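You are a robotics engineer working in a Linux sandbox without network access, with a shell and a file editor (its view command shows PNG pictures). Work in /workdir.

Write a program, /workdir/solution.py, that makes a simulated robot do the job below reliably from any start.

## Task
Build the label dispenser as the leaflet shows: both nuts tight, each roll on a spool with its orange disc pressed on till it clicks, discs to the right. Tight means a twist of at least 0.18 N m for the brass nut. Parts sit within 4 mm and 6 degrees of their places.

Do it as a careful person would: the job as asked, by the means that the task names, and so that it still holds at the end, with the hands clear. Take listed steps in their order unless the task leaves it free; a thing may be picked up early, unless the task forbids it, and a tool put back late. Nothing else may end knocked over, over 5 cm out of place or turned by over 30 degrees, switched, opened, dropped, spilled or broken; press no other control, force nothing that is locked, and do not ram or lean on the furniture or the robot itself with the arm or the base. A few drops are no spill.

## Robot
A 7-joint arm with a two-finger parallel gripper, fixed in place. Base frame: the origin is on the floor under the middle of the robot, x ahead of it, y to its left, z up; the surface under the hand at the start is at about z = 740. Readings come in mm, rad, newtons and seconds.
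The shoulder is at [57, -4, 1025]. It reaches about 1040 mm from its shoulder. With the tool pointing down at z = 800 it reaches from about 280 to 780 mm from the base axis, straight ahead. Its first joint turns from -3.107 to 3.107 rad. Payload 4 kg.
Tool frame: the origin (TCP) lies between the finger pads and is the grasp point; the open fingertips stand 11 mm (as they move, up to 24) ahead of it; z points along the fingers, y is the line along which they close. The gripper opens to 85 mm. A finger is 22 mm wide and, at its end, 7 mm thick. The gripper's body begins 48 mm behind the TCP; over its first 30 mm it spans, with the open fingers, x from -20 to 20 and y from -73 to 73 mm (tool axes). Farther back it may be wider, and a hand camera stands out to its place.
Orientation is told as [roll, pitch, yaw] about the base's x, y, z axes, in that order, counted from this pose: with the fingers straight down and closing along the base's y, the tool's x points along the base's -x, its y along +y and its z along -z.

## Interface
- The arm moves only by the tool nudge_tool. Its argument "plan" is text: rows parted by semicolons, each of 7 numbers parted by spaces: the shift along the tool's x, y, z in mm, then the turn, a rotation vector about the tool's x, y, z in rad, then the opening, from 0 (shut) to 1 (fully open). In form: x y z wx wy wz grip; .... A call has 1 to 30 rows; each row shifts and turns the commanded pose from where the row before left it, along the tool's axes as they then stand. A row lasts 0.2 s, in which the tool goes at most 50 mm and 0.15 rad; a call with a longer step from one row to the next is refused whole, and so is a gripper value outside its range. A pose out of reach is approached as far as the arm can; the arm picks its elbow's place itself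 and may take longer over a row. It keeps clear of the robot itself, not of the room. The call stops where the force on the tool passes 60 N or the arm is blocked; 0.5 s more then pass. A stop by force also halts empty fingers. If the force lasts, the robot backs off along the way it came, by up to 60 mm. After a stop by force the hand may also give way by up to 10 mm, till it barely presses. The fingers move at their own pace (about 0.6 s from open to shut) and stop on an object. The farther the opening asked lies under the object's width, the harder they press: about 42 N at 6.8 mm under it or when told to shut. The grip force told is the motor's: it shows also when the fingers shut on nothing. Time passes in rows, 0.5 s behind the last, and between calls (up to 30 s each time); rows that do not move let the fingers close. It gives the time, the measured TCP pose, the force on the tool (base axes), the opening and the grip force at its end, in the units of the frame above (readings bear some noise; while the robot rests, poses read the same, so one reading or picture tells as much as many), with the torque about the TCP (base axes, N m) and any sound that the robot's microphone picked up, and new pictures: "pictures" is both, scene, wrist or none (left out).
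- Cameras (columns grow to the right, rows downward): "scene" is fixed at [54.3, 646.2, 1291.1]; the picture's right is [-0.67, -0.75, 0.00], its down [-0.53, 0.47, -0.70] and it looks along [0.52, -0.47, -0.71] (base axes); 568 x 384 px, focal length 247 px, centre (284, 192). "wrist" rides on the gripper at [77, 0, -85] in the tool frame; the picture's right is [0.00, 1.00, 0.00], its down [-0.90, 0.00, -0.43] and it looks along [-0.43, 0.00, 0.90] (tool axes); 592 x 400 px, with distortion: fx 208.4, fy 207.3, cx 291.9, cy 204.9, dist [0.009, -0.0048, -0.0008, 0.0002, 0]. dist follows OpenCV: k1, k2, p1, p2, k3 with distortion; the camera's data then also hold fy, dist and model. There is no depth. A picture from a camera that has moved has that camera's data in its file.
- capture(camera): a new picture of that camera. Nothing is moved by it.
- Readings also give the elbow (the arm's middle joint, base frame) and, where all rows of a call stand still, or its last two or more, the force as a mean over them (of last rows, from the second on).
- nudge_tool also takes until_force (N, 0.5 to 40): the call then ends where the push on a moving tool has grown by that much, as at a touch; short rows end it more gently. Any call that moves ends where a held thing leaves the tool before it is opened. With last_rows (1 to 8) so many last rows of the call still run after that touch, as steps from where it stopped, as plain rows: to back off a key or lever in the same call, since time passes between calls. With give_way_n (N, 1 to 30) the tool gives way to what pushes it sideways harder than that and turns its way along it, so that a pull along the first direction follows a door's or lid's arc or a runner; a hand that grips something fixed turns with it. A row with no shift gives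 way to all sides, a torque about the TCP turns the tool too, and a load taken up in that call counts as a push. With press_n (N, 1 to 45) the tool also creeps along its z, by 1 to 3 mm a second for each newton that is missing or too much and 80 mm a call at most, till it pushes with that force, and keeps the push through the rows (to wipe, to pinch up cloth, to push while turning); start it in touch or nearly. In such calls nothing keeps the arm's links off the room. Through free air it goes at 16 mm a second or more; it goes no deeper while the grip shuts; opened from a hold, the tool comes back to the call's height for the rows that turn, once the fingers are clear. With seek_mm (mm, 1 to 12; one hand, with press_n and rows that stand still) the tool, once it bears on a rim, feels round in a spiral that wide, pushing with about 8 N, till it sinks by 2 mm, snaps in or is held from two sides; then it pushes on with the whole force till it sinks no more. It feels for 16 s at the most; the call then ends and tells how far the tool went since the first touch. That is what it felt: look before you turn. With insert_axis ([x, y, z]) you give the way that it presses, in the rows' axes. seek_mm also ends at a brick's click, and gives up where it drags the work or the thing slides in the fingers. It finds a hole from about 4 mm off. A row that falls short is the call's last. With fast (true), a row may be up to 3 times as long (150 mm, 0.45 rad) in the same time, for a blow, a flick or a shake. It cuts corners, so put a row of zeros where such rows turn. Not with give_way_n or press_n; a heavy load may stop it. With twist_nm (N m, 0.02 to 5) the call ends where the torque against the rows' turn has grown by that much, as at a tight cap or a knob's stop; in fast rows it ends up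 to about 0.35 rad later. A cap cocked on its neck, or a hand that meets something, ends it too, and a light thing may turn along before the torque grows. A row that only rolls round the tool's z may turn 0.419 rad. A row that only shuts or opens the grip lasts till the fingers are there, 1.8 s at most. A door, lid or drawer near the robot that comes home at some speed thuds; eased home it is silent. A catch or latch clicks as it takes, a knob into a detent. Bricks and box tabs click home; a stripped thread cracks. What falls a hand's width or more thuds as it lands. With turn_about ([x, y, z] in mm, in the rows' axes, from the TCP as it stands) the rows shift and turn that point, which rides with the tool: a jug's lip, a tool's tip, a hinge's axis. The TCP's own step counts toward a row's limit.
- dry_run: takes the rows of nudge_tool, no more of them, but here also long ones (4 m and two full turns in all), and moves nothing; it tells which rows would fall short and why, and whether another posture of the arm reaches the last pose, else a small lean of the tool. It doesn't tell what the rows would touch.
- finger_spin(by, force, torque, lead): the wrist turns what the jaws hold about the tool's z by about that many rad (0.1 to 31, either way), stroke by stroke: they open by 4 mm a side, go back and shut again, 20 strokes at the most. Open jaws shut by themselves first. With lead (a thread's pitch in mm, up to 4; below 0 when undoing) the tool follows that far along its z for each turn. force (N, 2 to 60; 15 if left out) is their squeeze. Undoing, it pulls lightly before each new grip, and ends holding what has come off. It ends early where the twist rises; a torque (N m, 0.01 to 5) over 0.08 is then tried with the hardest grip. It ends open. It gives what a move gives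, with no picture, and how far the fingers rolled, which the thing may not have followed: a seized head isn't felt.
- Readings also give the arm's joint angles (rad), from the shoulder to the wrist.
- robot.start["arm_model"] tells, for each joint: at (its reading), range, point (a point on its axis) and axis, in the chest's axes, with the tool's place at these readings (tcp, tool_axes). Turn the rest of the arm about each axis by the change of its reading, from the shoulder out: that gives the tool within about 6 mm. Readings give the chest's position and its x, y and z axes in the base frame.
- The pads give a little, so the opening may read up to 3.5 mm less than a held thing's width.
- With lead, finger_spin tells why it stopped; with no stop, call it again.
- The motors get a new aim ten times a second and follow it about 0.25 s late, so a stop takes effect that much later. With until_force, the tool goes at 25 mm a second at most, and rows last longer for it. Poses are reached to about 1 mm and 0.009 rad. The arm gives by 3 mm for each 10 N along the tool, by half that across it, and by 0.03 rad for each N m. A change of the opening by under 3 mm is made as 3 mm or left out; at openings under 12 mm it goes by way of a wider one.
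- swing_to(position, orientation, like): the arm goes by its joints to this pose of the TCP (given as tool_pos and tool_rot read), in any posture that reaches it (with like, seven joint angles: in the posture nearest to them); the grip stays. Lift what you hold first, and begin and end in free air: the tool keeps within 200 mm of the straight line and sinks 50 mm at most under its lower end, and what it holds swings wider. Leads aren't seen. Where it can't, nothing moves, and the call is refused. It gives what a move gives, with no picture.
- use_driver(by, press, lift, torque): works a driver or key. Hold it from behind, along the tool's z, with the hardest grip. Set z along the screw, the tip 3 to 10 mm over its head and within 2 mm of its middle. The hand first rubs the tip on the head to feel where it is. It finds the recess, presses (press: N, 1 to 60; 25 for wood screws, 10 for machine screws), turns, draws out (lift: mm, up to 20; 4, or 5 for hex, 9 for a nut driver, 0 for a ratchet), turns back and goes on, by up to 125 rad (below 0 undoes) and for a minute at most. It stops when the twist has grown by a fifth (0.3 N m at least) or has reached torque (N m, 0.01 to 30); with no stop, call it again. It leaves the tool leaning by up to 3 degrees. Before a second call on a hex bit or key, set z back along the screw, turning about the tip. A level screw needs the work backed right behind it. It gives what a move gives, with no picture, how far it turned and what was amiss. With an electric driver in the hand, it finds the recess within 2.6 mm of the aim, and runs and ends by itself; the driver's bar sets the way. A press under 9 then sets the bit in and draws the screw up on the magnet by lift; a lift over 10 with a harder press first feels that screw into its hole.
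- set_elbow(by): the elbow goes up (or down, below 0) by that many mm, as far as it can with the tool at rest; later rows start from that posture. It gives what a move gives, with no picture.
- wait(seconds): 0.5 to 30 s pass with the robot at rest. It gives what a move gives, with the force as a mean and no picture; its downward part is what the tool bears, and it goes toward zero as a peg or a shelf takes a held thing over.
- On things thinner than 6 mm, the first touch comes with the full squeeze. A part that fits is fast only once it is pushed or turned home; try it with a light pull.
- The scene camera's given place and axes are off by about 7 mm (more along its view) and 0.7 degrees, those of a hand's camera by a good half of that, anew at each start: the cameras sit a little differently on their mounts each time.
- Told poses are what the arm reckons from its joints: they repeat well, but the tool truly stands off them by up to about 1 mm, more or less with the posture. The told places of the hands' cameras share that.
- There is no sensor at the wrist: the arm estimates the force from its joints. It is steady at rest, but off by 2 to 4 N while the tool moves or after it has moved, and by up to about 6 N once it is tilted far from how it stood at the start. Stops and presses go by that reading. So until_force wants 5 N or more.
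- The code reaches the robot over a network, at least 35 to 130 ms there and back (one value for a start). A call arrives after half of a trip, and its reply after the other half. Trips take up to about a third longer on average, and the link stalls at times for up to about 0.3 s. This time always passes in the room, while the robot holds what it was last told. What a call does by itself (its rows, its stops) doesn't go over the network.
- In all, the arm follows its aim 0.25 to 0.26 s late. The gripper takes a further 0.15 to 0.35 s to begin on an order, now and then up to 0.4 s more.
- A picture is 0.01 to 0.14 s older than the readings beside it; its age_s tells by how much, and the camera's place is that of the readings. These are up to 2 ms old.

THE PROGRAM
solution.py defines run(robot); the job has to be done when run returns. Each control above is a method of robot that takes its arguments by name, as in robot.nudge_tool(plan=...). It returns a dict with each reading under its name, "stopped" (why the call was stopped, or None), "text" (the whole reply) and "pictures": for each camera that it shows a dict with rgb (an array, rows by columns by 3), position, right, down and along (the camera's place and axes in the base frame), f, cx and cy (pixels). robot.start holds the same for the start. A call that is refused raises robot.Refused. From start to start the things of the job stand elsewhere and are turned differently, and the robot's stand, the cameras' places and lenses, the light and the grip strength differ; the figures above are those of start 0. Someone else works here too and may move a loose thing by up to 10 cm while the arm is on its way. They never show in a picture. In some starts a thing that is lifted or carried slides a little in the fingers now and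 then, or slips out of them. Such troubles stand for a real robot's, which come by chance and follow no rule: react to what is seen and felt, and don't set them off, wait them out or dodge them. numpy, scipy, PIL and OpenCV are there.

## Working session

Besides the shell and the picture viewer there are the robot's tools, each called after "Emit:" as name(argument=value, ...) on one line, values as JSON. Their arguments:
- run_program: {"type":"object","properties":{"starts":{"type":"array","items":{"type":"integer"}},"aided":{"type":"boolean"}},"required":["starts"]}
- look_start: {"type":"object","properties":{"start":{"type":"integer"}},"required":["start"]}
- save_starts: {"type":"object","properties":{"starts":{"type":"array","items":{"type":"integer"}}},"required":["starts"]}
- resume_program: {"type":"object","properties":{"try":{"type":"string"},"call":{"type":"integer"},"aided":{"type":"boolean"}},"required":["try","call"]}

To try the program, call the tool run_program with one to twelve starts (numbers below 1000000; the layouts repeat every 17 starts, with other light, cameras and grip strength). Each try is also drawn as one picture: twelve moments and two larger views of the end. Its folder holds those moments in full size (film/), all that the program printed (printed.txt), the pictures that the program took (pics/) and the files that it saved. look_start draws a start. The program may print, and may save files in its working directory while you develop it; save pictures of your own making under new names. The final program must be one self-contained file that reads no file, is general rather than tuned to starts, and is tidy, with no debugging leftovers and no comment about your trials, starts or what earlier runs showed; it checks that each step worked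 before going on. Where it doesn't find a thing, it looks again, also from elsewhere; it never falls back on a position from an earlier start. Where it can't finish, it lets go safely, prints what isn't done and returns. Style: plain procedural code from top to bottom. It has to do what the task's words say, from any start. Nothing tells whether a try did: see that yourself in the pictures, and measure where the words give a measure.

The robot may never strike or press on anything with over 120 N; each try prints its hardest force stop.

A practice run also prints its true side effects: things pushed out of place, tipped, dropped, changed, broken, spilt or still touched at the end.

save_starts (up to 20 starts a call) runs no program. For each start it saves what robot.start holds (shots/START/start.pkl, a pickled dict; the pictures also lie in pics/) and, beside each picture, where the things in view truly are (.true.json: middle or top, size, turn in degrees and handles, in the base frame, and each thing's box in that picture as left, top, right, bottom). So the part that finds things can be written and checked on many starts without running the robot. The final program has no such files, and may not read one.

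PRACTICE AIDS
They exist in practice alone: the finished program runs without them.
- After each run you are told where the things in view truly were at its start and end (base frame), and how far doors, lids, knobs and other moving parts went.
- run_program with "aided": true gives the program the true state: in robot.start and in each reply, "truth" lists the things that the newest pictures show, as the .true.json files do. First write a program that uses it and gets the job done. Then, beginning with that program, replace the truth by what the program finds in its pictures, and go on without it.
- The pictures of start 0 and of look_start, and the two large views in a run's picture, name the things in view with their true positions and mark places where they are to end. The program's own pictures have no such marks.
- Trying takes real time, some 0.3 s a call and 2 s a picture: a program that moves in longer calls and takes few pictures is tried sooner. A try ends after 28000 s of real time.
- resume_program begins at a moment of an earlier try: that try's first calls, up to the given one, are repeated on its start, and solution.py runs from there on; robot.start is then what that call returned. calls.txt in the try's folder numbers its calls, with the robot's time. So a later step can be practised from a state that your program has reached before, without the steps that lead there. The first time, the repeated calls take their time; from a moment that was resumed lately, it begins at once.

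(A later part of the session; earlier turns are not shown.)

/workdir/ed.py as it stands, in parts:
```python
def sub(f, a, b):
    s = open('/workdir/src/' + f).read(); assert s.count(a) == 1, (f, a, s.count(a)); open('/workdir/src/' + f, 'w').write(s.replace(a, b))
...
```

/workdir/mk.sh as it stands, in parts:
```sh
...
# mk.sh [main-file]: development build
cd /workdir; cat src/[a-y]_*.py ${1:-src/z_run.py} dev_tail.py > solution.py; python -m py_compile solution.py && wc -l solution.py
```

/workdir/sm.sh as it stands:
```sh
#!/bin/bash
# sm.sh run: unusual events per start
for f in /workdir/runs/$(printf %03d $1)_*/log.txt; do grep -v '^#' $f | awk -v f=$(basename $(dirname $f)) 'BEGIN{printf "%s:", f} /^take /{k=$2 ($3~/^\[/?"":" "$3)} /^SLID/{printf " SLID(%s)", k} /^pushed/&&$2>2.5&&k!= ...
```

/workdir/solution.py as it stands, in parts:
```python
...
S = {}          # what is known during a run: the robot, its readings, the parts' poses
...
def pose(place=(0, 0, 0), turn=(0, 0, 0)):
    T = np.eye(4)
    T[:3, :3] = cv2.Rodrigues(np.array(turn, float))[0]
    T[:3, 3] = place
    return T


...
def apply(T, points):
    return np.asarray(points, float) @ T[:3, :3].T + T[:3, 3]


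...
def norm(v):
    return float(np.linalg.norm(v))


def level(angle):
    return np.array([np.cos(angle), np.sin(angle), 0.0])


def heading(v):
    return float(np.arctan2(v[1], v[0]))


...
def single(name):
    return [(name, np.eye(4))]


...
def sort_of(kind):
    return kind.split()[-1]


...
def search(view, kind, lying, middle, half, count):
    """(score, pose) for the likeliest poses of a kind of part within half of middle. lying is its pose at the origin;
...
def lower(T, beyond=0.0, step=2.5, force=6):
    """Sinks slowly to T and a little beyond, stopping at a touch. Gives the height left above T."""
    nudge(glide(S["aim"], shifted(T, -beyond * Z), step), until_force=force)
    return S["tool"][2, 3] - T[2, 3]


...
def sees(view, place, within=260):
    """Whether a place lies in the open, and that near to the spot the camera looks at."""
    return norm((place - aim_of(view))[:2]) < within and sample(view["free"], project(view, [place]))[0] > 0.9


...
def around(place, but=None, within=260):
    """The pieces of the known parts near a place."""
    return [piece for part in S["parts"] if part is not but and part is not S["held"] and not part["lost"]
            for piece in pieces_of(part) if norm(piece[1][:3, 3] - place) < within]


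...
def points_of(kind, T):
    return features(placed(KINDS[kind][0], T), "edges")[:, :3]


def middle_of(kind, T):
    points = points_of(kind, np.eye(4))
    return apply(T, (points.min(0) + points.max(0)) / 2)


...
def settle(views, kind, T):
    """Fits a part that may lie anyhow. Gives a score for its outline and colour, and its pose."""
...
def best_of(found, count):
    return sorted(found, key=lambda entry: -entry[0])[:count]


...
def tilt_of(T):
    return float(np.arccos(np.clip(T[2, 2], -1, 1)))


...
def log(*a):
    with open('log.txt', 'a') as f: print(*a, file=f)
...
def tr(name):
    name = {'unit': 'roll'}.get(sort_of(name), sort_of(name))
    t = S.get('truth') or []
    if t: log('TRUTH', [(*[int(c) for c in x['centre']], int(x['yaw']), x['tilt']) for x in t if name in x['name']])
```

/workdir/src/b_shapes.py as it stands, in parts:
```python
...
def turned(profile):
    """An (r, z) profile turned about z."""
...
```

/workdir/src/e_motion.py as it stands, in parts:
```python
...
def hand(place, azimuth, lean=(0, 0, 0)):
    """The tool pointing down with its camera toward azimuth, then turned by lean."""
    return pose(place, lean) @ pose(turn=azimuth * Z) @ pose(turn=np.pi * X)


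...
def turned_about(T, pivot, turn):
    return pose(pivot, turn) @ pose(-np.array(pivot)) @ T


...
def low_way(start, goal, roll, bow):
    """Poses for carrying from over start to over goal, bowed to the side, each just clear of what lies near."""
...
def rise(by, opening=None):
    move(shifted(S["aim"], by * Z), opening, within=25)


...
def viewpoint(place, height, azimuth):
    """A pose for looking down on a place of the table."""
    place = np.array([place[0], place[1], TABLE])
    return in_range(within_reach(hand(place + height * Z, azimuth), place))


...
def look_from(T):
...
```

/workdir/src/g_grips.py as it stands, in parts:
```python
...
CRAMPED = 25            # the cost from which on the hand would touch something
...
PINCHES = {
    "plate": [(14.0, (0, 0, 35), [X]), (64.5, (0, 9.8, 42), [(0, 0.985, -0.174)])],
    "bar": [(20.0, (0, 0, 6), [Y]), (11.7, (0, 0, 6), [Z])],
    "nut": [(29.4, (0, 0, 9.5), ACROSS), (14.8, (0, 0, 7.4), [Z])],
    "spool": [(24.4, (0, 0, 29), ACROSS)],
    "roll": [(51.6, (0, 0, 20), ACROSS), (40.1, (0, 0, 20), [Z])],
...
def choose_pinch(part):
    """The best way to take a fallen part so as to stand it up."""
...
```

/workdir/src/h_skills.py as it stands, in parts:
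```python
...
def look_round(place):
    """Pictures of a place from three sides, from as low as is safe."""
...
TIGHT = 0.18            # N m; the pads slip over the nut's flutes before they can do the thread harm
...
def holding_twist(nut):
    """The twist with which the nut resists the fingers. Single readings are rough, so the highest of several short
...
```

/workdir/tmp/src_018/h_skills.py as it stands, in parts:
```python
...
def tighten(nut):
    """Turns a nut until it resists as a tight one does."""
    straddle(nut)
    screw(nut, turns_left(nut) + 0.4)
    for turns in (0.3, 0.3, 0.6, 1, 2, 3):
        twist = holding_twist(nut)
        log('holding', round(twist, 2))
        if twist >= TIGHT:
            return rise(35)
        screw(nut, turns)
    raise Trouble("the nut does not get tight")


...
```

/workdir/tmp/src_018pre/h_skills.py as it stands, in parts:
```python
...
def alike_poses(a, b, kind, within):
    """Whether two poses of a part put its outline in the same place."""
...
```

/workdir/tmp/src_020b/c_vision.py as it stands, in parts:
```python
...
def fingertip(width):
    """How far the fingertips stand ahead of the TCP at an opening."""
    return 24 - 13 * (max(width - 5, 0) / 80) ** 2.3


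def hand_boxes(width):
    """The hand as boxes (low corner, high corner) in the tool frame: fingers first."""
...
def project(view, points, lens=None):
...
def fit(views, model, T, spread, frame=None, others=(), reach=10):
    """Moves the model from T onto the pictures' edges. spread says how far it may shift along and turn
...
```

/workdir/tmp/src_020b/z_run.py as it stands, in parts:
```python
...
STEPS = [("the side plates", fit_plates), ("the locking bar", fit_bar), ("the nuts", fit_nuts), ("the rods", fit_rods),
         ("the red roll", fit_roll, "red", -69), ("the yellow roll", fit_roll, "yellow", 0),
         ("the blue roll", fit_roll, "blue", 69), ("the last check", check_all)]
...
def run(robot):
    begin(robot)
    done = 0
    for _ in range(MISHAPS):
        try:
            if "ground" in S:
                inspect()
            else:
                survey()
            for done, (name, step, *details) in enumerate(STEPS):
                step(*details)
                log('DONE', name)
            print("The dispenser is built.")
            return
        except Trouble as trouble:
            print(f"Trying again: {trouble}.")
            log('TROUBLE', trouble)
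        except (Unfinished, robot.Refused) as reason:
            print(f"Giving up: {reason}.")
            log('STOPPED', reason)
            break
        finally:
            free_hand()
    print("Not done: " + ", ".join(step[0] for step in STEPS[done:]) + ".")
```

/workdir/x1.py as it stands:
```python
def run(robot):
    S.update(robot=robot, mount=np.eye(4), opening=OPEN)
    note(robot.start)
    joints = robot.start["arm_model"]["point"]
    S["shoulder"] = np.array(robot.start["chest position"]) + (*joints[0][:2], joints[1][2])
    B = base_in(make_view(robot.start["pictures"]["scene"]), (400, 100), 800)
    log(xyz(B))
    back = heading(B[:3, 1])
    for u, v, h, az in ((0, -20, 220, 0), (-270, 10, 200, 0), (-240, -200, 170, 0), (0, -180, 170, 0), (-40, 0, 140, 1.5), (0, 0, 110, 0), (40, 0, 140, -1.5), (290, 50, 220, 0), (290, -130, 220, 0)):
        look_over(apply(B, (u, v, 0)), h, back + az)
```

```bash
cd /workdir && cat src/h_skills.py
```

```text
# ---------------------------------------------------------------- keeping track

# Places to look from, in the base's frame: x, y, height, and the camera's turn from the back.
STATIONS = ((0, -20, 220, 0), (-270, 20, 200, 0), (-240, -200, 170, 0), (0, -180, 170, 0),
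            (-40, 0, 140, 1.5), (40, 0, 140, -1.5), (290, 50, 220, 0), (290, -130, 220, 0))
MORE_STATIONS = ((-300, 100, 230, 0), (-370, -90, 200, 0.8), (-120, -280, 170, 0), (150, -260, 170, 0),
                 (380, -200, 240, -0.8), (380, 40, 260, -0.5), (-150, -90, 150, 0.6), (170, -70, 160, -0.6))


def look_over(B, stations):
    """Pictures of the table round the base, which stands at B."""
    return [look_from(viewpoint(apply(B, (x, y, 0)), height, heading(B[:3, 1]) + turn)) for x, y, height, turn in stations]


def look_round(place):
    """Pictures of a place from three sides, from as low as is safe."""
    B, views = S["base"]["T"], []
    for turn in (1.3, 0, -1.3):
        for more in range(0, 170, 10):
            T = viewpoint(place + more / 400 * (B[:3, 3] - place), 130 + more, heading(B[:3, 1]) + turn)
            if not exposure(T):
                break
        views.append(look_from(T))
    return views


def load_of(anchor):
    return [part for part in S["parts"] if part["on"] is anchor]


def move_anchor(anchor, T):
    """Notes a new pose for the base or the holder, and so for all that stands on it."""
    change = T @ inv(anchor["T"])
    for part in [anchor, *load_of(anchor)]:
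        part["T"] = change @ part["T"]


def follow(view, anchor, play):
    """Fits the base or the holder anew, up to play from where it was."""
    old = anchor["T"]
    model = [(name, inv(old) @ T) for part in [anchor, *load_of(anchor)] for name, T in pieces_of(part)]
    others = pieces_of(S["held"]) if S["held"] else []
    new, quality = fit([view], model, old, (play, play, 0, 0, 0, 0.003 * play), others=others, reach=int(3 + 2 * play))
    log('follow', anchor['kind'], xyz(new) - xyz(old), round(quality, 2))
    if quality < 0.3:
        raise Trouble(f"the {anchor['kind']} is not where it was")
    move_anchor(anchor, new)


def least_score(kind):
    return 0.2 if kind == FAINT or sort_of(kind) == "unit" else 0.33


def best_match(views, part, play=4.0):
    """(score, pose) of a part that rests as it did: in its old place, unless one close by is clearly better."""
    kind, old = part["kind"], part["T"]
    T, score = judge(views, kind, old, around(old[:3, 3], part), play)
    log('again', kind, xyz(T) - xyz(old), round(score, 2))
    for other_score, other in candidates(views[:1], kind, 1, part, old[:3, 3], 130, views[1:]):
        if other_score > max(score + 0.08, SURE):
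            score, T = other_score, other
            log('better', round(score, 2), xyz(T))
    if KINDS[kind][2] == np.pi and T[:3, 0] @ old[:3, 0] < 0:
        T = T @ pose(turn=np.pi * Z)
    return score, T


def seek(views, kind, half, lifts, best):
    """Searches the views for a part that lies anyhow, and looks closer at what they suggest.
    Gives the (score, pose) of a find that clearly beats best, or else best."""
    tries = best_of([guess for view in views for guess in guesses(view, kind, aim_of(view), half, lifts)], 16)
    for hint, T in best_of([settle([view for view in views if sees(view, middle_of(kind, T))], kind, T) for _, T in tries], 3):
        log('   hint', round(hint, 2), middle_of(kind, T), round(np.degrees(tilt_of(T))))
        if hint > max(best[0] + 0.05, 0.2):
            found = settle(look_round(middle_of(kind, T)), kind, T)
            if found[0] > max(best[0] + 0.1, least_score(kind)):
                best = found
    return best


def locate(part):
    """Seeks a part that may have fallen or been moved: where it was, else close by, else anywhere on the table.
    Tells whether it was seen."""
    kind, was = part["kind"], part["T"]
    part["lost"] = True
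    views, others = look_round(middle_of(kind, was)), around(was[:3, 3])
    score, T = settle(views, kind, was)
    log('locate', kind, round(score, 2), (inv(was) @ T)[:3, 3], round(np.degrees(tilt_of(inv(was) @ T))))
    if part["on"] is not None or kind == FAINT and borne(kind, was, others):
        snug, snug_score = judge(views, kind, was, others, 2.0)
        log('   snug', round(snug_score, 2))
        if snug_score > 0.8 * score:
            score, T = snug_score + 0.1, snug
    if score < 0.5:
        score, T = seek(views, kind, 170, (0, 14, 28, 42, 56), (score, T))
    if score < least_score(kind):
        score, T = seek(look_over(S["base"]["T"], STATIONS), kind, 230, (0, 18), (score, T))
    part["lost"] = False
    if score < 0.6 * least_score(kind):
        log('UNSEEN', kind)
        return False
    if not alike_poses(T, was, kind, 4.5):
        part.update(on=None, strayed=True)
    if part["on"] is None:
        if sort_of(kind) == "rod":
            T = T @ pose(turn=np.arctan2(-T[2, 1], T[2, 2]) * X)
        flat = turned_about(T, middle_of(kind, T), between(T[:3, 2], Z))
        flat = shifted(flat, (TABLE - points_of(kind, flat)[:, 2].min()) * Z)
        part["T"] = flat if alike_poses(T, flat, kind, 3.5) else T
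    log('located', kind, round(score, 2), middle_of(kind, T), round(xyz(T)[3]), round(np.degrees(tilt_of(T))), 'on' if part['on'] else 'loose'); tr(kind)
    return True


def find(part):
    if not locate(part):
        raise Unfinished(f"the {part['kind']} is nowhere to be seen")


def inspect():
    """Checks all parts against new pictures, and seeks those that are no longer in their places.
    Gives those that were not seen: another part may cover them for now."""
    views = look_over(S["base"]["T"], STATIONS)
    for part in [S["base"], S["holder"], *(part for part in S["parts"] if not part["fixed"])]:
        kind, place = part["kind"], part["T"][:3, 3]
        near = sorted((view for view in views if sees(view, place)), key=lambda view: norm(aim_of(view) - place))
        if part["fixed"]:
            score, T = best_match(near, part)
            if score < 0.6 * least_score(kind):
                raise Unfinished(f"the {kind} is nowhere to be seen")
            move_anchor(part, T)
        else:
            T, score = judge(near, kind, part["T"], around(place, part))
            part["lost"] |= part is S["busy"] or score < least_score(kind) or not alike_poses(T, part["T"], kind, 4.5)
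            if part['lost'] or score < 0.4: log('  check', kind, round(score, 2), xyz(T) - xyz(part['T']), part['lost'])
    lost = sorted((part for part in S["parts"] if part["lost"]), key=lambda part: part is S["busy"])
    unseen = [part for part in lost if not locate(part)]
    S["busy"] = None
    return unseen


# ---------------------------------------------------------------- taking and placing

def vantage(part, grip):
    """A pose for looking at a part, turned as the grip is."""
    length = np.ptp(points_of(part["kind"], np.eye(4)), axis=0).max()
    T = part["T"] @ grip["pose"] @ pose((-20, 0, -45 - 0.3 * length))
    return in_range(within_reach(overhead(T), part["T"][:3, 3]))


def approach(part, grip):
    """Brings the open fingers to just above the part, making sure on the way that it is still there."""
    kind, before = part["kind"], part["T"]
    score, T = best_match([look_from(vantage(part, grip))], part)
    seen = score > (least_score(kind) if kind == FAINT else SURE)
    if seen:
        part["T"] = T
    if not seen or not alike_poses(T, before, kind, 6):
        find(part)
        if not alike_poses(part["T"], before, kind, 6):
            raise Trouble(f"the {kind} is not where it was")
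    T = within_reach(part["T"] @ grip["pose"], part["T"][:3, 3])
    top = obstacle_points(T[:3, 3], None)
    top = top[np.linalg.norm(top[:, :2] - T[:2, 3], axis=1) < 70, 2].max()
    travel(overhead(T), grip["opening"])
    move(shifted(T, (top + 6 - lowest_tip(T, grip["width"])) * way_up(T)), within=1.5)
    score, T = best_match([look()], part, 2.0)
    if score > SURE and not alike_poses(T, part["T"], kind, 12):
        raise Trouble(f"the {kind} has been moved")
    if score > 0.6 * least_score(kind) and alike_poses(T, part["T"], kind, 4):
        part["T"] = T


def take(part, grip):
    """Grips the part and notes how it lies between the fingers."""
    if grip["cost"] == np.inf:
        raise Unfinished(f"the {part['kind']} is out of reach")
    log('take', part['kind'], xyz(part['T']), 'cost', round(grip['cost'], 1), 'w', grip.get('width'), 'tilt', round(np.degrees(norm(lean_and_azimuth(part['T'] @ grip['pose'])[0]))))
    S.update(busy=part, clicked=False)
    approach(part, grip)
    S["failed"].append(within_reach(part["T"] @ grip["pose"], part["T"][:3, 3]))
    if not reaches(S["failed"][-1], 5):
        raise Trouble(f"the fingers met something at the {part['kind']}")
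    set_fingers(0)
    log('width', S['width'])
    if not -4 < S["width"] - grip["width"] < 2.5:
        raise Trouble(f"the {part['kind']} is not between the fingers")
    S["failed"].pop()
    miss = inv(S["tool"]) @ part["T"] @ grip["pose"]
    S.update({"held": part, "grip": grip, "gripped width": S["width"],
              "in hand": pose(miss[:3, 3] * (1, 0, 1), turn_of(miss) * Y) @ inv(grip["pose"])})
    part.update(on=None, home=part["T"])
    map_relief()


def check_hold(view):
    """Finds out how the held part lies in the fingers. A tall part may have swung round between them, or slid down
    as it hangs now or as it was lifted."""
    part, tool = S["held"], view["tool"]
    model, held = KINDS[part["kind"]][0], tool @ S["in hand"]
    spot = tool @ pose((fingertip(S["width"]) - 10) * Z)
    tall, play = sort_of(part["kind"]) in ("plate", "spool", "roll", "unit"), 0.5 if part["kind"] == FAINT else 2
    snug, loose = (play, 0.4, play * tall, 0, 0.01 * tall, 0.003), (3 * play, 0.6, 2 * play, 0, 0.06 * play, 0.005)
    starts = [held]
    if tall:
        starts += [shifted(held, by * down) for by in (9, 18) for down in (-Z, held[:3, :3] @ -part["home"][2, :3])]
        starts = [turned_about(start, spot[:3, 3], angle * tool[:3, 1]) for start in starts for angle in (0, -0.35, 0.35)]
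    slid = max((fit([view], model, start, loose, spot, reach=14) for start in starts), key=lambda found: found[1])[0]
    slid, slid_quality = fit([view], model, slid, loose, spot, reach=8)
    T, quality = fit([view], model, held, snug, spot, reach=8)
    seen = scan(view, model, T, 2, ())
    ch = [inv(spot) @ A @ inv(held) @ spot for A in (T, slid)]
    log('   in hand', part['kind'], ch[0][:3, 3], round(quality, 2), '|', ch[1][:3, 3], round(np.degrees(turn_of(ch[1]))[1], 1), round(slid_quality, 2), 'px', seen and round(np.percentile(abs(misfit([seen], slid)), 80), 1))
    if seen and slid_quality > 1.25 * quality and np.percentile(abs(misfit([seen], slid)), 80) > 1.8:
        log('SLID')
        T, quality = slid, slid_quality
    part["T"], S["in hand"] = T, inv(tool) @ T
    map_relief()
    if quality < (0.35 if tall else 0.2):
        raise Trouble(f"the {part['kind']} sits askew in the fingers")


def bring(anchor, place, gap):
    """Carries the held part to gap above its place on the anchor, checks both by picture, and lines them up.
    Gives the tool's pose with the part in its place."""
    aim, alike = anchor["T"] @ place, S["grip"]["alike"]
    index = easiest([aim @ G for G in alike], S["width"] + 6, obstacle_points(aim[:3, 3], None), aim[:3, 3])[1]
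    twin = alike[index] @ inv(S["grip"]["pose"])
    over = shifted(within_reach(aim @ twin @ inv(S["in hand"]), aim[:3, 3]), (gap + 19) * Z)
    if off(over) < 15:
        move(over)
    else:
        travel(over)
    view = look()
    check_hold(view)
    follow(view, anchor, 2.0)
    aim = anchor["T"] @ place
    seat = within_reach(aim @ twin @ inv(S["in hand"]), aim[:3, 3])
    if lower(shifted(seat, gap * Z), step=5) < 2:
        move(shifted(seat, gap * Z), within=0.6)
    return seat


def insert(anchor, place, depth, caught):
    """Sets the held part into its place, depth below the opening's rim. Where it stops higher than caught above
    that place, it feels for the opening, then lifts, looks and tries again."""
    for aside in (6, -12, 6):
        seat = bring(anchor, place, depth + 5)
        left = lower(seat, 4.0)
        log('seated', round(left, 2))
        if left > 2.5:
            left = lower(seat, 4.0, force=10)
            log('pushed', round(left, 2))
        if left > caught:
            nudge([S["aim"]], press_n=9, seek_mm=4, insert_axis=(-S["aim"][2, :3]).tolist())
            left = S["tool"][2, 3] - seat[2, 3]
            log('sought', round(left, 2), S['tool'][:2, 3] - seat[:2, 3])
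        if left <= caught:
            return
        move(shifted(seat, (depth + 24) * Z))
        if sort_of(S["held"]["kind"]) == "rod":     # one of its heads may have met an end plate
            S["in hand"] = S["in hand"] @ pose(aside * X)
    raise Trouble(f"the {S['held']['kind']} does not go in")


def let_go(spare=6, back=0):
    """Opens the fingers a little and draws them back, up and clear."""
    S["held"]["T"] = S["tool"] @ S["in hand"]
    S["held"] = None
    set_fingers(S["gripped width"] + spare)
    if back:
        move(S["aim"] @ pose(-back * Z))
    rise(35)


def put_down(home):
    """Sets the held part down in a pose."""
    T = within_reach(home @ inv(S["in hand"]), home[:3, 3])
    travel(shifted(T, 30 * Z))
    lower(T, 8.0, 4.0)
    let_go(9, 16)


def confirm(part, anchor, place):
    """Checks by picture that the part lies in its place, and notes it there."""
    kind, near = part["kind"], (anchor["T"] @ place)[:3, 3]
    view = look_from(within_reach(overhead(S["tool"] @ pose((-20, 0, -25))), near))
    follow(view, anchor, 6.0)
    aim, model, others = anchor["T"] @ place, KINDS[kind][0], around(near, part)
    part.update(T=aim, on=anchor)
    snug, quality = fit([view], model, aim, (1.5, 1.5, 1.5, 0, 0, 0.01), others=others, reach=4)
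    loose, loose_quality = fit([view], model, aim, (6, 6, 6, 0.07, 0.07, 0.05), others=others, reach=12)
    log('confirm', kind, (inv(aim) @ snug)[:3, 3], round(quality, 2), '|', (inv(aim) @ loose)[:3, 3], np.degrees(turn_of(inv(aim) @ loose)), round(loose_quality, 2))
    if quality < 0.35 or not alike_poses(snug, aim, kind, 4.5) or loose_quality > quality + 0.12 and not alike_poses(loose, aim, kind, 4):
        find(part)
    if part["on"] is None:
        raise Trouble(f"the {kind} is not in its place")
    S["busy"] = None


def set_right(part, pinch):
    """Pinches a fallen part, turns it as upright as the hand can, and sets it down on a free spot."""
    take(part, pinch)
    part["home"] = free_spot()
    put_down(part["home"])
    find(part)
    part["strayed"] = tilt_of(part["T"]) > 0.5


def next_grip(part, aim):
    """The grip that takes a part to aim, or the pinch that must set it right first."""
    grip = choose_grip(part, aim)
    fallen = tilt_of(part["T"]) > (0.5 if part["kind"] == "spool" else 0.15) or part["strayed"] and grip["cost"] > CRAMPED
    return choose_pinch(part) if fallen and sort_of(part["kind"]) in PINCHES else grip


def fit_part(kind, anchor, place, depth, caught):
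    """Sees to it that a part of a kind sits in its place on the anchor. Gives that part."""
    for _ in range(6):
        aim = anchor["T"] @ place
        for part in parts(kind):
            if part["on"] is not anchor and alike_poses(part["T"], aim, kind, 3):
                part.update(T=aim, on=anchor)
            if part["on"] is anchor and alike_poses(part["T"], aim, kind, 9):
                return part
        choices = [(part, next_grip(part, aim)) for part in parts(kind) if part["on"] is not anchor]
        part, grip = min(choices, key=lambda c: c[1]["cost"] + 0.12 * norm((c[0]["T"] - aim)[:3, 3]) - 40 * c[0]["strayed"])
        if "alike" in grip:
            take(part, grip)
            insert(anchor, place, depth, caught)
            let_go()
            confirm(part, anchor, place)
        else:
            set_right(part, grip)
    raise Trouble(f"the {kind} does not stand up")


def free_hand():
    """Puts back whatever is in the fingers and lifts them clear."""
    if S["held"]:
        try:
            put_down(S["held"]["home"])
        except Trouble as trouble:
            print(f"While putting a part back, {trouble}.")
    S["held"] = None
    set_fingers(S["width"] + 8)
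    nudge(glide(S["aim"], overhead(S["aim"]), 25.0))


# ---------------------------------------------------------------- the nuts

NUT_CLEAR = 39.0        # the opening that lets the fingers swing round a nut
TIGHT = 0.18            # N m; the pads slip over the nut's flutes before they can do the thread harm


def stroke_poses(nut, count):
    """The tool's poses along one clockwise stroke on a nut, and the stroke's angle. Upright, the camera keeps to the
    side, away from the leaflet; where the arm is too short for that, the hand leans back and swings round the nut."""
    centre = nut["T"][:3, 3]
    for tilt in np.radians((0, 10, 13, 16, 19, 22)):
        azimuth, sweep = (outward(centre), 1.5) if tilt else (heading(S["base"]["T"][:3, 1]) - 1.65, 1.9)
        depth = (5.5 - 11 * np.sin(tilt)) / np.cos(tilt) - fingertip(GRIPS["nut"][0])
        T = hand(centre + 9.5 * Z, azimuth) @ pose(turn=tilt * Y) @ pose(depth * Z)
        poses = [turned_about(T, centre, angle * Z) for angle in np.linspace(sweep / 2, -sweep / 2, count)]
        if max(norm(arm_to(T)) for T in poses) < FARTHEST + 4:
            break
    return poses, sweep


def straddle(nut):
    """Sets the open fingers down round a nut on its stud."""
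    T = stroke_poses(nut, 2)[0][-1]
    follow(look_from(within_reach(overhead(T @ pose((-20, 0, -40))), nut["T"][:3, 3])), S["base"], 8.0)
    T = stroke_poses(nut, 2)[0][-1]
    move(shifted(T, 30 * Z), NUT_CLEAR)
    move(shifted(T, 15 * Z), within=1.0)
    if not reaches(T, 2.5):
        raise Trouble("the fingers met something at the nut")


def turns_left(nut):
    return (nut["T"][2, 3] - TABLE - NUT_SEAT) / PITCH


def screw(nut, turns):
    """Turns the nut between the fingers down, stroke by stroke. The strokes' middle gives way to the stud's pull."""
    for _ in range(round(turns * 2 * np.pi / stroke_poses(nut, 2)[1])):
        poses, sweep = stroke_poses(nut, 15)
        nudge([S["aim"]] + poses[-2::-1], NUT_CLEAR)
        unloaded = S["reply"]["force"]
        if not nudge(poses, 0) or abs(S["width"] - GRIPS["nut"][0]) > 3:
            raise Trouble("the nut is not between the fingers")
        pull = np.subtract(S["reply"]["force"], unloaded)
        log('stroke', S["reply"]["wrist_torque"][2], list(pull.round(1)), S["width"])
        nut["T"] = shifted(nut["T"], (*0.06 * pull[:2], -PITCH * min(sweep / (2 * np.pi), turns_left(nut))))
        nut["fixed"] = turns_left(nut) < 4.5
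    set_fingers(NUT_CLEAR)


def holding_twist(nut):
    """The twist with which the nut resists the fingers. Single readings are rough, so the highest of several short
    turns are set against those of the same turns with open fingers."""
    poses = stroke_poses(nut, 21)[0]
    highest = []
    for opening in (NUT_CLEAR, 0):
        nudge(poses[19:11:-1])
        set_fingers(opening)
        twists = []
        for T in poses[13:]:
            nudge([T])
            twists.append(S["reply"]["wrist_torque"][2])
        log('twists', opening, np.array(twists))
        highest.append(np.mean(sorted(twists)[-3:]))
    set_fingers(NUT_CLEAR)
    log('holding', round(highest[1] - highest[0], 2))
    return highest[1] - highest[0]


def run_down(nut):
    """Turns a nut down to half a turn short of the bar."""
    if turns_left(nut) > 1:
        straddle(nut)
        screw(nut, turns_left(nut) - 0.5)
        rise(35)


def tighten(nut):
    """Turns a nut until it twice resists as a tight one does."""
    straddle(nut)
    screw(nut, turns_left(nut) + 0.4)
    for turns in (0.3, 0.3, 0.6, 1, 2, 3):
        if holding_twist(nut) >= TIGHT and holding_twist(nut) >= TIGHT:
            return rise(35)
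        screw(nut, turns)
    raise Trouble("the nut does not get tight")


def check_down(nut):
    """Checks by picture that a nut has gone down to the bar."""
    place = nut["T"][:3, 3]
    T, quality = fit(look_round(place), single("nut"), nut["T"], (2, 2, 6, 0, 0, 0), others=around(place, nut))
    log('down', T[:3, 3] - place, round(quality, 2)); tr('nut')
    if T[2, 3] - place[2] > 3.5:
        nut["T"] = shifted(nut["T"], (T[2, 3] - place[2]) * Z)
        raise Trouble("the nut is not down on the bar")


# ---------------------------------------------------------------- the spools

def seat_spools():
    """Stands each loose spool in a free hole of the holder."""
    holder = S["holder"]
    for spool in parts("spool"):
        flange = apply(inv(holder["T"]) @ spool["T"], 10 * Z)
        if tilt_of(spool["T"]) < 0.1 and min(norm(flange - (x, 0, HOLE_FLOOR + 10)) for x in HOLES) < 3.5:
            spool.update(T=holder["T"] @ pose((*flange[:2], HOLE_FLOOR)), on=holder)
    while any(spool["on"] is None for spool in parts("spool")):
        taken = [(inv(holder["T"]) @ part["T"])[0, 3] for part in load_of(holder)]
        free = [x for x in HOLES if all(abs(x - other) > 20 for other in taken)]
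        loose = [spool["T"][:3, 3] for spool in parts("spool") if spool["on"] is None]
        x = max(free, key=lambda x: min(norm(apply(holder["T"], x * X) - place) for place in loose))
        fit_part("spool", holder, pose((x, 0, HOLE_FLOOR)), 8, 3)


def press_disc(disc, home):
    """Pushes the disc down to home with a fingertip on either side of the spool's pin, till it clicks."""
    opening, place = GRIPS["press"][0], home[:3, 3]
    tools = [home @ G for alike in grips("press") for G in alike]
    T = within_reach(tools[easiest(tools, opening, obstacle_points(place, disc), place)[1]], place)
    travel(shifted(T, 25 * Z), opening)
    move(shifted(T, 18 * Z), within=1.0)
    log('touch', lower(T))
    for force in (30, 40):
        if not S["clicked"]:
            lower(T, 16.0, 2.0, force)
            log('press', force, S['tool'][2, 3] - T[2, 3], S['clicked'])
    if not S["clicked"]:
        raise Trouble("the disc does not click")


def load_spool(colour):
    """Puts a roll and a disc on the foremost spool, which makes a unit of the three."""
    seat_spools()
    holder, roll = S["holder"], parts(colour + " roll")[0]
    spool = min(parts("spool"), key=lambda spool: (norm((spool["T"] - roll["T"])[:2, 3]) > 6,
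                                                   (inv(S["base"]["T"]) @ spool["T"])[1, 3]))
    place = inv(holder["T"]) @ spool["T"]
    fit_part(colour + " roll", holder, place @ pose(ROLL_SEAT * Z), 54, 20)
    spool["fixed"] = roll["fixed"] = True
    disc = fit_part("disc", holder, place @ pose((DISC_SEAT + 1.2) * Z), 23, 5)
    press_disc(disc, holder["T"] @ place @ pose(DISC_SEAT * Z))
    forget(spool, roll, disc)
    add_part(colour + " unit", holder["T"] @ place, holder)
    rise(35)
```

```bash
cd /workdir && ./sm.sh 22 | sed 's/h0\.[0-9]* //g' | fold -w 230; cat lg.sh; ls
```

```text
022_start43: located(disc 0.75 [ on)
022_start45: pushed(plate 4.59) sought(plate -0.01) [TROUBLE the plate slipped out of the fingers] located(plate 0.68 [537.23 loose) located(disc 0.89 [623.38 on) [TROUBLE the yellow roll slipped out of the fingers] located(yellow
 roll 0.74 loose) located(disc 0.83 [748.62 on) p40
022_start49: located(disc 0.84 [602.13 on)
022_start50: located(disc 0.79 [491.25 on) located(disc 0.78 [563.48 on) located(disc 0.78 [633.64 on) p40
022_start51: [TROUBLE the plate slipped out of the fingers] located(plate 0.69 [273.52 loose) located(plate 0.62 [300.74 loose) located(plate 0.77 [484.52 loose) located(plate 0.69 [271.28 loose) located(disc 0.75 [510.25 on)
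022_start52: pushed(plate 4.46) sought(plate -0.74) pushed(plate 4.02) sought(plate -1.08) pushed(plate 6.41) sought(plate -0.49) located(bar 0.87 [563.81 loose) [TROUBLE the bar is not in its place] located(bar 0.85 [563.89 loose
) sought(nut -1.4) pushed(nut 2.7) sought(nut -1.2) located(rubber rod 0.6 on) located(disc 0.73 [577.64 on) pushed(disc 13.3) sought(disc -1.3) located(disc 0.78 [643.09 on) [TROUBLE the disc slipped out of the fingers] located(d
isc 0.71 [286.37 loose) p40
022_start55: [TROUBLE the plate slipped out of the fingers] located(spool 0.63 [624.55 loose) located(plate 0.72 [352.64 loose) pushed(plate 3.21) sought(plate -0.19) [TROUBLE the nut slipped out of the fingers] located(nut 0.61 [
330.41 loose) located(nut 0.49 [268.78 loose) located(nut 0.71 [270.59 loose) [TROUBLE the nut slipped out of the fingers] located(nut 0.71 [ loose) located(disc 0.85 [590.52 on)
022_start58: [TROUBLE the spool is not between the fingers] located(spool 0.65 [ loose) located(disc 0.84 [ on) located(disc 0.79 [ on) SLID(disc)
022_start60: pushed(plate 5.08) sought(plate 0.38) sought(nut -1.7) located(disc 0.81 [ on)
022_start61: pushed(plate 6.42) sought(plate -0.48) pushed(plate 6.18) sought(plate -0.42) pushed(plate 5.27) sought(plate -0.63) SLID(spool) located(disc 0.87 [538.35 on) SLID(disc) SLID(disc) located(disc 0.91 [665.34 on)
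022_start63: SLID(spool) p40
022_start70: [TROUBLE the plate slipped out of the fingers] located(plate 0.67 [441.83 loose) pushed(plate 6.32) sought(plate -0.68) [TROUBLE the plate slipped out of the fingers] located(plate 0.75 [486.26 loose) located(plate 0.
72 [544.52 loose) sought(bar 0.64) located(disc 0.86 [608.02 on) located(disc 0.82 [671.56 on) located(disc 0.83 [735.15 on) p40
#!/bin/bash
# lg.sh run start [from] [to]: compact log ; no from: only notes
f=$(ls /workdir/runs/$(printf %03d $1)_start$2/log.txt)
if [ -z "$3" ]; then grep -v '^#' $f | grep -v "^[a-z_ ]*: " | cut -c1-${W:-170}; else awk -v a=$3 -v b=${4:-99999} '/^#/{n=substr($1,2)+0} n>=a&&n<=b' $f | sed "s/ *|* *joints allow[^]]*]//g; s/ *|* *mean force: [^]]*]//g; s/ | [a-z 0-9']*\*//g" | sed 's/fit_part>//; s/attempt>//; s/the force on the tool changed by as much as was asked; the commanded pose now lies on the ro[a-z ,]*/TOUCH/g' | cut -c1-${W:-230}; fi
__pycache__
dev.py
dev_tail.py
drop_tail.py
e1.py
e2.py
ed.py
geo.py
lg.sh
lib0.py
lib1.py
mk.sh
mont.py
pics
runs
sh.py
shots
sm.sh
solution.py
src
start0
t1.py
t10.py
t11.py
t12.py
t13.py
t14.py
t15.py
t16.py
t17.py
t18.py
t19.py
t2.py
t20.py
t21.py
t22.py
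t23.py
t24.py
t25.py
t26.py
t27.py
t28.py
t29.py
t3.py
t30.py
t31.py
t32.py
t33.py
t34.py
t35.py
t36.py
t37.py
t4.py
t5.py
t6.py
t7.py
t8.py
t9.py
tmp
up.py
vis.py
x1.py
x2.py
x3.py
x4.py
x5.py
```

```bash
cd /workdir && ./lg.sh 22 52 | cut -c1-170 | sed -n 1,110p
```

```text
mount [ 4.48  0.62 -4.9 ] [ 0.34  0.35 -0.  ] base [517.7  365.6  740.   -46.06]
found red roll [738.64  89.35 740.     0.  ] 0.82
found yellow roll [851.25 210.37 740.     0.  ] 0.71
found blue roll [667.98   7.66 740.     0.  ] 0.88
found disc [485.17  97.42 740.     0.  ] 0.72
found disc [245.07 421.55 740.     0.  ] 0.69
found disc [193.4  508.57 740.     0.  ] 0.65
found nut [205.43 342.35 740.     0.  ] 0.58
found nut [114.38 478.97 740.     0.  ] 0.57
found spool [643.82 186.04 747.68   0.  ] 0.56
found spool [577.56 125.34 747.69  -0.  ] 0.51
found spool [710.28 246.23 747.69   0.  ] 0.5
found holder [644.04 185.66 740.    42.38] 0.71
found plate [385.43 600.13 740.   -49.53] 0.68
found plate [327.76 612.23 740.   -45.86] 0.53
found plate [432.89 555.9  740.   -46.4 ] 0.52
found plate [318.41 651.08 740.   -44.87] 0.52
found bar [424.71 289.45 740.   135.95] 0.83
found rubber rod [353.44 220.18 757.   143.36] 0.58
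take plate [432.89 555.9  740.   -46.4 ] cost 0.2 w 14.0 tilt 0
again plate [ 0.15  0.18  0.   -0.15] 0.69
again plate [-0.12  0.15  0.    0.02] 0.67
width 14.0
   in hand plate [-1.57  0.1   0.54] 0.75 | [-0.9   0.22  1.05] -1.1 0.74 px 0.9
follow base [-0.55  0.18  0.    0.03] 0.65
seated 7.56
pushed 4.46
sought -0.74 [-0.44  0.07]
follow base [-0.03 -0.54  0.   -0.13] 0.6
confirm plate [-0.35  0.55 -1.05] 0.68 | [-0.05  0.77 -0.43] [ 1.04 -0.45  0.26] 0.71
take plate [385.43 600.13 740.   -49.53] cost 2.1 w 14.0 tilt 0
again plate [0.41 0.24 0.   0.04] 0.66
again plate [-0.17  0.03  0.   -0.02] 0.6
width 14.0
   in hand plate [-1.43  0.15  0.96] 0.74 | [-1.43  0.21  0.94] -0.8 0.7 px 0.0
follow base [0.06 0.49 0.   0.03] 0.64
seated 6.02
pushed 4.02
sought -1.08 [-1.41 -0.74]
follow base [-0.07 -0.33  0.    0.04] 0.55
confirm plate [-0.19 -0.75 -0.75] 0.66 | [ 0.07 -0.88 -0.92] [-0.55 -0.43 -0.07] 0.71
take plate [327.76 612.23 740.   -45.86] cost 7.4 w 14.0 tilt 0
again plate [ 0.1  -0.02  0.   -0.03] 0.68
again plate [-0.22  0.05  0.   -0.01] 0.66
width 14.0
   in hand plate [-1.7   0.27  0.39] 0.72 | [-1.69  0.25  0.42] -0.1 0.72 px 0.1
follow base [0.16 0.19 0.   0.03] 0.61
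seated 6.91
pushed 6.41
sought -0.49 [-0.66 -1.29]
follow base [-0.04  0.11  0.   -0.02] 0.62
confirm plate [ 0.48 -0.69 -0.68] 0.7 | [ 0.58 -0.56 -0.21] [ 1.06 -0.18  0.07] 0.71
take plate [318.41 651.08 740.   -44.87] cost 2.2 w 14.0 tilt 0
again plate [-0.29 -0.22  0.    0.05] 0.66
again plate [-0.02  0.16  0.   -0.02] 0.66
width 14.0
   in hand plate [-1.21  0.31  1.02] 0.72 | [-1.19  0.32  1.02] -0.9 0.73 px 0.0
follow base [-0.06 -0.26  0.    0.1 ] 0.59
seated -0.93
follow base [ 0.03  0.28  0.   -0.07] 0.57
confirm plate [ 0.03  0.61 -0.97] 0.65 | [ 0.25  0.39 -1.25] [-0.52 -0.34  0.08] 0.66
DONE the side plates
take bar [424.71 289.45 740.   135.95] cost 8.0 w 20.0 tilt 20
again bar [-0.27  0.1   0.    0.01] 0.94
again bar [0.14 0.09 0.   0.05] 0.94
width 19.9
   in hand bar [-0.24  0.16 -0.  ] 0.92 | [-1.22  0.02  1.  ] 0.9 0.9 px 0.2
follow base [-0.4   0.21  0.    0.14] 0.53
seated 4.72
pushed 4.62
follow base [0.01 0.08 0.   0.12] 0.48
confirm bar [ 0.01 -0.01  2.3 ] 0.77 | [ 0.53 -0.36  5.22] [-1.64 -2.85 -0.02] 0.91
locate bar 0.87 [ 2.07 -0.45  4.31] 4
   snug 0.62
located bar 0.87 [563.81 409.19 772.15] -46 4 loose
TRUTH [(564, 410, 773, 134, 2)]
TROUBLE the bar is not in its place
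again base [ 0.05  0.18  0.   -0.38] 0.5
again holder [ 0.02  0.22  0.   -0.  ] 0.75
  check bar 0.74 [ 0.03 -0.01  0.   -0.04] True
  check steel rod 0.35 [-0.27  0.22  0.    0.12] False
locate bar 0.85 [ 0.26 -0.1   0.16] 0
located bar 0.85 [563.89 408.91 772.33] -46 3 loose
TRUTH [(564, 410, 773, 134, 2)]
DONE the side plates
take bar [563.91 408.59 766.49 -45.8 ] cost 7.0 w 20.0 tilt 18
again bar [ 0.09  0.04  0.   -0.02] 0.85
again bar [ 0.43 -0.01  0.    0.07] 0.84
width 19.9
   in hand bar [0.13 0.15 0.  ] 0.91 | [ 0.51  0.18 -0.96] -0.5 0.91 px 0.1
follow base [ 0.07 -0.36  0.    0.22] 0.54
seated 0.13
follow base [ 0.05  0.01  0.   -0.06] 0.48
confirm bar [ 1.19  0.96 -0.87] 0.95 | [ 0.95  1.74 -0.81] [ 4.   -0.19 -0.16] 0.97
DONE the locking bar
take nut [205.43 342.35 740.     0.  ] cost 0.3 w 29.4 tilt 0
again nut [-0.03  0.21  0.    0.  ] 0.64
again nut [-0.51 -0.24  0.    0.  ] 0.71
width 29.1
   in hand nut [-0.68  0.2   0.  ] 0.75 | [-0.02  0.24 -0.89] 0.8 0.74 px 0.2
follow base [ 0.6   0.3   0.   -0.17] 0.55
seated 3.2
pushed 2.4
sought -1.4 [-1.02 -1.66]
follow base [0.22 0.1  0.   0.02] 0.48
confirm nut [ 0.41 -1.01 -1.33] 0.67 | [ 1.64 -1.56 -2.79] [-0.23 -4.68  2.56] 0.72
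follow base [ 0.11 -0.25  0.    0.11] 0.55
stroke -0.02 [np.float64(-0.6), np.float64(-4.3), np.float64(1.9)] 29.7
stroke 0.0 [np.float64(-1.1), np.float64(-1.4), np.float64(3.4)] 29.7
stroke 0.05 [np.float64(-1.5), np.float64(-2.6), np.float64(-0.4)] 30.0
```

```bash
cd /workdir && cat > fin.py <<'EOF'
"""Builds the final solution.py from src/, without the development logs."""
import glob, re, ast
text = "\n\n\n".join(open(f).read().strip("\n") for f in sorted(glob.glob("src/[a-z]_*.py"))) + "\n"
text = text.replace("    log('touch', lower(T))\n", "    lower(T)\n")
out = []
for l in text.split("\n"):
    s = l.strip()
    if s.startswith("log(") or s.startswith("ch = [") or s.startswith("if part['lost'] or score < 0.4: log("):
        continue
    out.append(l)
text = "\n".join(out)
ast.parse(text)
assert not re.search(r"(?<![\w.\"])(log|tr|xyz)\(", text)
open("solution.py", "w").write(text)
print(len(out), "lines; longest", max(map(len, out)))
EOF
python fin.py; python -m pyflakes solution.py 2>&1 | head; awk 'length>125{print FILENAME":"FNR": "length}' solution.py; grep -n "^# ---" solution.py
```

```text
1767 lines; longest 138
python3.13: No module named pyflakes
solution.py:977: 129
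solution.py:978: 127
solution.py:1090: 129
solution.py:1248: 127
solution.py:1454: 138
17:# ---------------------------------------------------------------- poses
64:# ---------------------------------------------------------------- the parts' shapes
208:# ---------------------------------------------------------------- pictures
282:# ---------------------------------------------------------------- fitting a shape to pictures
375:# ---------------------------------------------------------------- searching a picture for a part
491:# ---------------------------------------------------------------- moving the arm
732:# ---------------------------------------------------------------- the base and the camera's mount
765:# ---------------------------------------------------------------- finding the loose parts
879:# ---------------------------------------------------------------- finding a part that has fallen or been moved
948:# ---------------------------------------------------------------- room for the hand
1055:# ---------------------------------------------------------------- choosing a grip
1180:# ---------------------------------------------------------------- keeping track
1311:# ---------------------------------------------------------------- taking and placing
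1510:# ---------------------------------------------------------------- the nuts
1604:# ---------------------------------------------------------------- the spools
1652:# ---------------------------------------------------------------- the job
```

```bash
cd /workdir && cat > lint.py <<'EOF'
import ast, re
src = open("solution.py").read(); t = ast.parse(src)
names = [n.id for n in ast.walk(t) if isinstance(n, ast.Name) and isinstance(n.ctx, ast.Load)]
for n in t.body:
    if isinstance(n, ast.FunctionDef) and n.name not in names: print("unused def", n.name)
    if isinstance(n, ast.Assign):
        for m in ast.walk(n.targets[0]):
            if isinstance(m, ast.Name) and m.id not in names: print("unused const", m.id)
import builtins
glob = {n.name for n in t.body if isinstance(n, (ast.FunctionDef, ast.ClassDef))} | {m.id for n in t.body if isinstance(n, ast.Assign) for m in ast.walk(n.targets[0]) if isinstance(m, ast.Name)} | {"np", "cv2", "itertools", "Rotation"} | set(dir(builtins))
for n in t.body:
    if isinstance(n, ast.FunctionDef):
        st = {m.id for m in ast.walk(n) if isinstance(m, ast.Name) and isinstance(m.ctx, ast.Store)} | {a.arg for m in ast.walk(n) if isinstance(m, ast.arguments) for a in m.args + ([m.kwarg] if m.kwarg else [])} | {m.name for m in ast.walk(n) if isinstance(m, (ast.ExceptHandler, ast.FunctionDef)) and m is not n}
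        ld = {m.id for m in ast.walk(n) if isinstance(m, ast.Name) and isinstance(m.ctx, ast.Load)}
        if st - ld - {"_", None}: print("unused in", n.name, st - ld - {"_"})
        if ld - st - glob: print("UNDEFINED in", n.name, ld - st - glob)
for i, l in enumerate(src.split("\n")):
    if len(l) > 120: print(i + 1, len(l), l)
EOF
python lint.py
```

```text
unused def run
UNDEFINED in forget {'gone'}
unused in check_down {'quality'}
unused in run {'name'}
152 124     "spool": turned([(0, 0), (4, 0), (4, 8), (29, 8), (29, 11.5), (12.2, 11.5), (12.2, 40.2), (4, 40.2), (4, 65), (0, 66)]),
307 123     strength = peak * np.clip(contrast - 0.016, 0, None) / (contrast + 0.02) / (1 + (5 * askew / (slope ** 2 + 1e-6)) ** 2)
318 124     return np.concatenate([((project(s["view"], apply(T, s["points"]), None if mount is None else s["view"]["told"] @ mount)
510 121     S["tool"] = pose(reply["tool_pos"], Rotation.from_euler("xyz", reply["tool_rot"]).as_rotvec()) @ pose(turn=np.pi * Y)
676 124         across = min((low_way(start, goal, roll, bow) for bow in (0, -50, 50, -100, 100, -150, 150, -200, 200)), key=hazard)
977 129     grids = [np.meshgrid(*(np.linspace(a, b, int(abs(b - a) / 25) + 2) for a, b in zip(*box))) for box in hand_boxes(S["width"])]
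978 127     S["load"] = np.vstack([np.stack(grid, -1).reshape(-1, 3) for grid in grids] + [points_of(S["held"]["kind"], S["in hand"])])
1090 129         alike = [hand(out * level(a) + up * Z, a) @ pose(turn=tilt * Y) @ pose((depth - fingertip(width)) * Z) for a in azimuths]
1191 123     return [look_from(viewpoint(apply(B, (x, y, 0)), height, heading(B[:3, 1]) + turn)) for x, y, height, turn in stations]
1248 127     for hint, T in best_of([settle([view for view in views if sees(view, middle_of(kind, T))], kind, T) for _, T in tries], 3):
1374 122         starts = [turned_about(start, spot[:3, 3], angle * tool[:3, 1]) for start in starts for angle in (0, -0.35, 0.35)]
1454 138     if quality < 0.35 or not alike_poses(snug, aim, kind, 4.5) or loose_quality > quality + 0.12 and not alike_poses(loose, aim, kind, 4):
1473 122     fallen = tilt_of(part["T"]) > (0.5 if part["kind"] == "spool" else 0.15) or part["strayed"] and grip["cost"] > CRAMPED
1487 124         part, grip = min(choices, key=lambda c: c[1]["cost"] + 0.12 * norm((c[0]["T"] - aim)[:3, 3]) - 40 * c[0]["strayed"])
```

```bash
cd /workdir && cp -r src tmp/src_022 && cat > tmp/e.py <<'EOF'
from ed import *
sub('src/b_shapes.py', '''    "spool": turned([(0, 0), (4, 0), (4, 8), (29, 8), (29, 11.5), (12.2, 11.5), (12.2, 40.2), (4, 40.2), (4, 65), (0, 66)]),
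''', '''    "spool": turned([(0, 0), (4, 0), (4, 8), (29, 8), (29, 11.5), (12.2, 11.5), (12.2, 40.2), (4, 40.2),
                     (4, 65), (0, 66)]),
''')
sub('src/c_vision.py', '''    strength = peak * np.clip(contrast - 0.016, 0, None) / (contrast + 0.02) / (1 + (5 * askew / (slope ** 2 + 1e-6)) ** 2)
''', '''    strength = peak * np.clip(contrast - 0.016, 0, None) / (contrast + 0.02)
    strength /= 1 + (5 * askew / (slope ** 2 + 1e-6)) ** 2
''')
sub('src/c_vision.py', '''    return np.concatenate([((project(s["view"], apply(T, s["points"]), None if mount is None else s["view"]["told"] @ mount)
                             - s["at"]) * s["normal"]).sum(1) for s in scans])
''', '''    offsets = []
    for s in scans:
        pixels = project(s["view"], apply(T, s["points"]), None if mount is None else s["view"]["told"] @ mount)
        offsets.append(((pixels - s["at"]) * s["normal"]).sum(1))
    return np.concatenate(offsets)
''')
sub('src/e_motion.py', '''    S["tool"] = pose(reply["tool_pos"], Rotation.from_euler("xyz", reply["tool_rot"]).as_rotvec()) @ pose(turn=np.pi * Y)
    S["aim"] = S["tool"]
''', '''    turn = Rotation.from_euler("xyz", reply["tool_rot"]).as_rotvec()
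    S["aim"] = S["tool"] = pose(reply["tool_pos"], turn) @ pose(turn=np.pi * Y)
''')
sub('src/e_motion.py', '''        across = min((low_way(start, goal, roll, bow) for bow in (0, -50, 50, -100, 100, -150, 150, -200, 200)), key=hazard)
''', '''        bows = (0, -50, 50, -100, 100, -150, 150, -200, 200)
        across = min((low_way(start, goal, roll, bow) for bow in bows), key=hazard)
''')
sub('src/g_grips.py', '''    grids = [np.meshgrid(*(np.linspace(a, b, int(abs(b - a) / 25) + 2) for a, b in zip(*box))) for box in hand_boxes(S["width"])]
    S["load"] = np.vstack([np.stack(grid, -1).reshape(-1, 3) for grid in grids] + [points_of(S["held"]["kind"], S["in hand"])])
''', '''    S["load"] = points_of(S["held"]["kind"], S["in hand"])
    for box in hand_boxes(S["width"]):
        grid = np.meshgrid(*(np.linspace(a, b, int(abs(b - a) / 25) + 2) for a, b in zip(*box)))
        S["load"] = np.vstack([S["load"], np.stack(grid, -1).reshape(-1, 3)])
''')
sub('src/g_grips.py', '''        alike = [hand(out * level(a) + up * Z, a) @ pose(turn=tilt * Y) @ pose((depth - fingertip(width)) * Z) for a in azimuths]
''', '''        tilted = pose(turn=tilt * Y) @ pose((depth - fingertip(width)) * Z)
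        alike = [hand(out * level(a) + up * Z, a) @ tilted for a in azimuths]
''')
sub('src/h_skills.py', '''    return [look_from(viewpoint(apply(B, (x, y, 0)), height, heading(B[:3, 1]) + turn)) for x, y, height, turn in stations]
''', '''    back = heading(B[:3, 1])
    return [look_from(viewpoint(apply(B, (x, y, 0)), height, back + turn)) for x, y, height, turn in stations]
''')
sub('src/h_skills.py', '''    for hint, T in best_of([settle([view for view in views if sees(view, middle_of(kind, T))], kind, T) for _, T in tries], 3):
''', '''    hints = [settle([view for view in views if sees(view, middle_of(kind, T))], kind, T) for _, T in tries]
    for hint, T in best_of(hints, 3):
''')
sub('src/h_skills.py', '''        starts = [turned_about(start, spot[:3, 3], angle * tool[:3, 1]) for start in starts for angle in (0, -0.35, 0.35)]
''', '''        starts = [turned_about(T, spot[:3, 3], angle * tool[:3, 1]) for T in starts for angle in (0, -0.35, 0.35)]
''')
sub('src/h_skills.py', '''    if quality < 0.35 or not alike_poses(snug, aim, kind, 4.5) or loose_quality > quality + 0.12 and not alike_poses(loose, aim, kind, 4):
''', '''    elsewhere = loose_quality > quality + 0.12 and not alike_poses(loose, aim, kind, 4)
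    if quality < 0.35 or elsewhere or not alike_poses(snug, aim, kind, 4.5):
''')
sub('src/h_skills.py', '''    fallen = tilt_of(part["T"]) > (0.5 if part["kind"] == "spool" else 0.15) or part["strayed"] and grip["cost"] > CRAMPED
    return choose_pinch(part) if fallen and sort_of(part["kind"]) in PINCHES else grip
''', '''    fallen = tilt_of(part["T"]) > (0.5 if part["kind"] == "spool" else 0.15)
    wedged = part["strayed"] and grip["cost"] > CRAMPED
    return choose_pinch(part) if (fallen or wedged) and sort_of(part["kind"]) in PINCHES else grip
''')
sub('src/h_skills.py', '''        part, grip = min(choices, key=lambda c: c[1]["cost"] + 0.12 * norm((c[0]["T"] - aim)[:3, 3]) - 40 * c[0]["strayed"])
''', '''        costs = [grip["cost"] + 0.12 * norm((part["T"] - aim)[:3, 3]) - 40 * part["strayed"] for part, grip in choices]
        part, grip = choices[np.argmin(costs)]
''')
sub('src/h_skills.py', '''    T, quality = fit(look_round(place), single("nut"), nut["T"], (2, 2, 6, 0, 0, 0), others=around(place, nut))
    log('down', T[:3, 3] - place, round(quality, 2)); tr('nut')
''', '''    T = fit(look_round(place), single("nut"), nut["T"], (2, 2, 6, 0, 0, 0), others=around(place, nut))[0]
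    log('down', T[:3, 3] - place); tr('nut')
''')
sub('src/h_skills.py', '''        if holding_twist(nut) >= TIGHT and holding_twist(nut) >= TIGHT:
            return rise(35)
''', '''        twist = holding_twist(nut)
        if twist >= TIGHT:
            twist = min(twist, holding_twist(nut))
        if twist >= TIGHT:
            print(f"A nut holds {twist:.2f} N m.")
            return rise(35)
''')
sub('src/z_run.py', '''for done, (name, step, *details) in enumerate(STEPS):
                step(*details)
                log('DONE', name)''', '''for done, (_, step, *details) in enumerate(STEPS):
                step(*details)
                log('DONE', _)''')
EOF
PYTHONPATH=. python tmp/e.py && python fin.py && python lint.py && python -c "import solution" && sed -n '1652,1775p' solution.py
```

```text
Traceback (most recent call last):
  File "/workdir/tmp/e.py", line 2, in <module>
    sub('src/b_shapes.py', '''    "spool": turned([(0, 0), (4, 0), (4, 8), (29, 8), (29, 11.5), (12.2, 11.5), (12.2, 40.2), (4, 40.2), (4, 65), (0, 66)]),
    ~~~^^^^^^^^^^^^^^^^^^^^^^^^^^^^^^^^^^^^^^^^^^^^^^^^^^^^^^^^^^^^^^^^^^^^^^^^^^^^^^^^^^^^^^^^^^^^^^^^^^^^^^^^^^^^^^^^^^^^^^^^^^^^^^^^^^^^^^^^^^^^^^^^^^^
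  File "/workdir/ed.py", line 2, in sub
    s = open('/workdir/src/' + f).read(); assert s.count(a) == 1, (f, a, s.count(a)); open('/workdir/src/' + f, 'w').write(s.replace(a, b))
        ~~~~^^^^^^^^^^^^^^^^^^^^^
FileNotFoundError: [Errno 2] No such file or directory: '/workdir/src/src/b_shapes.py'
```

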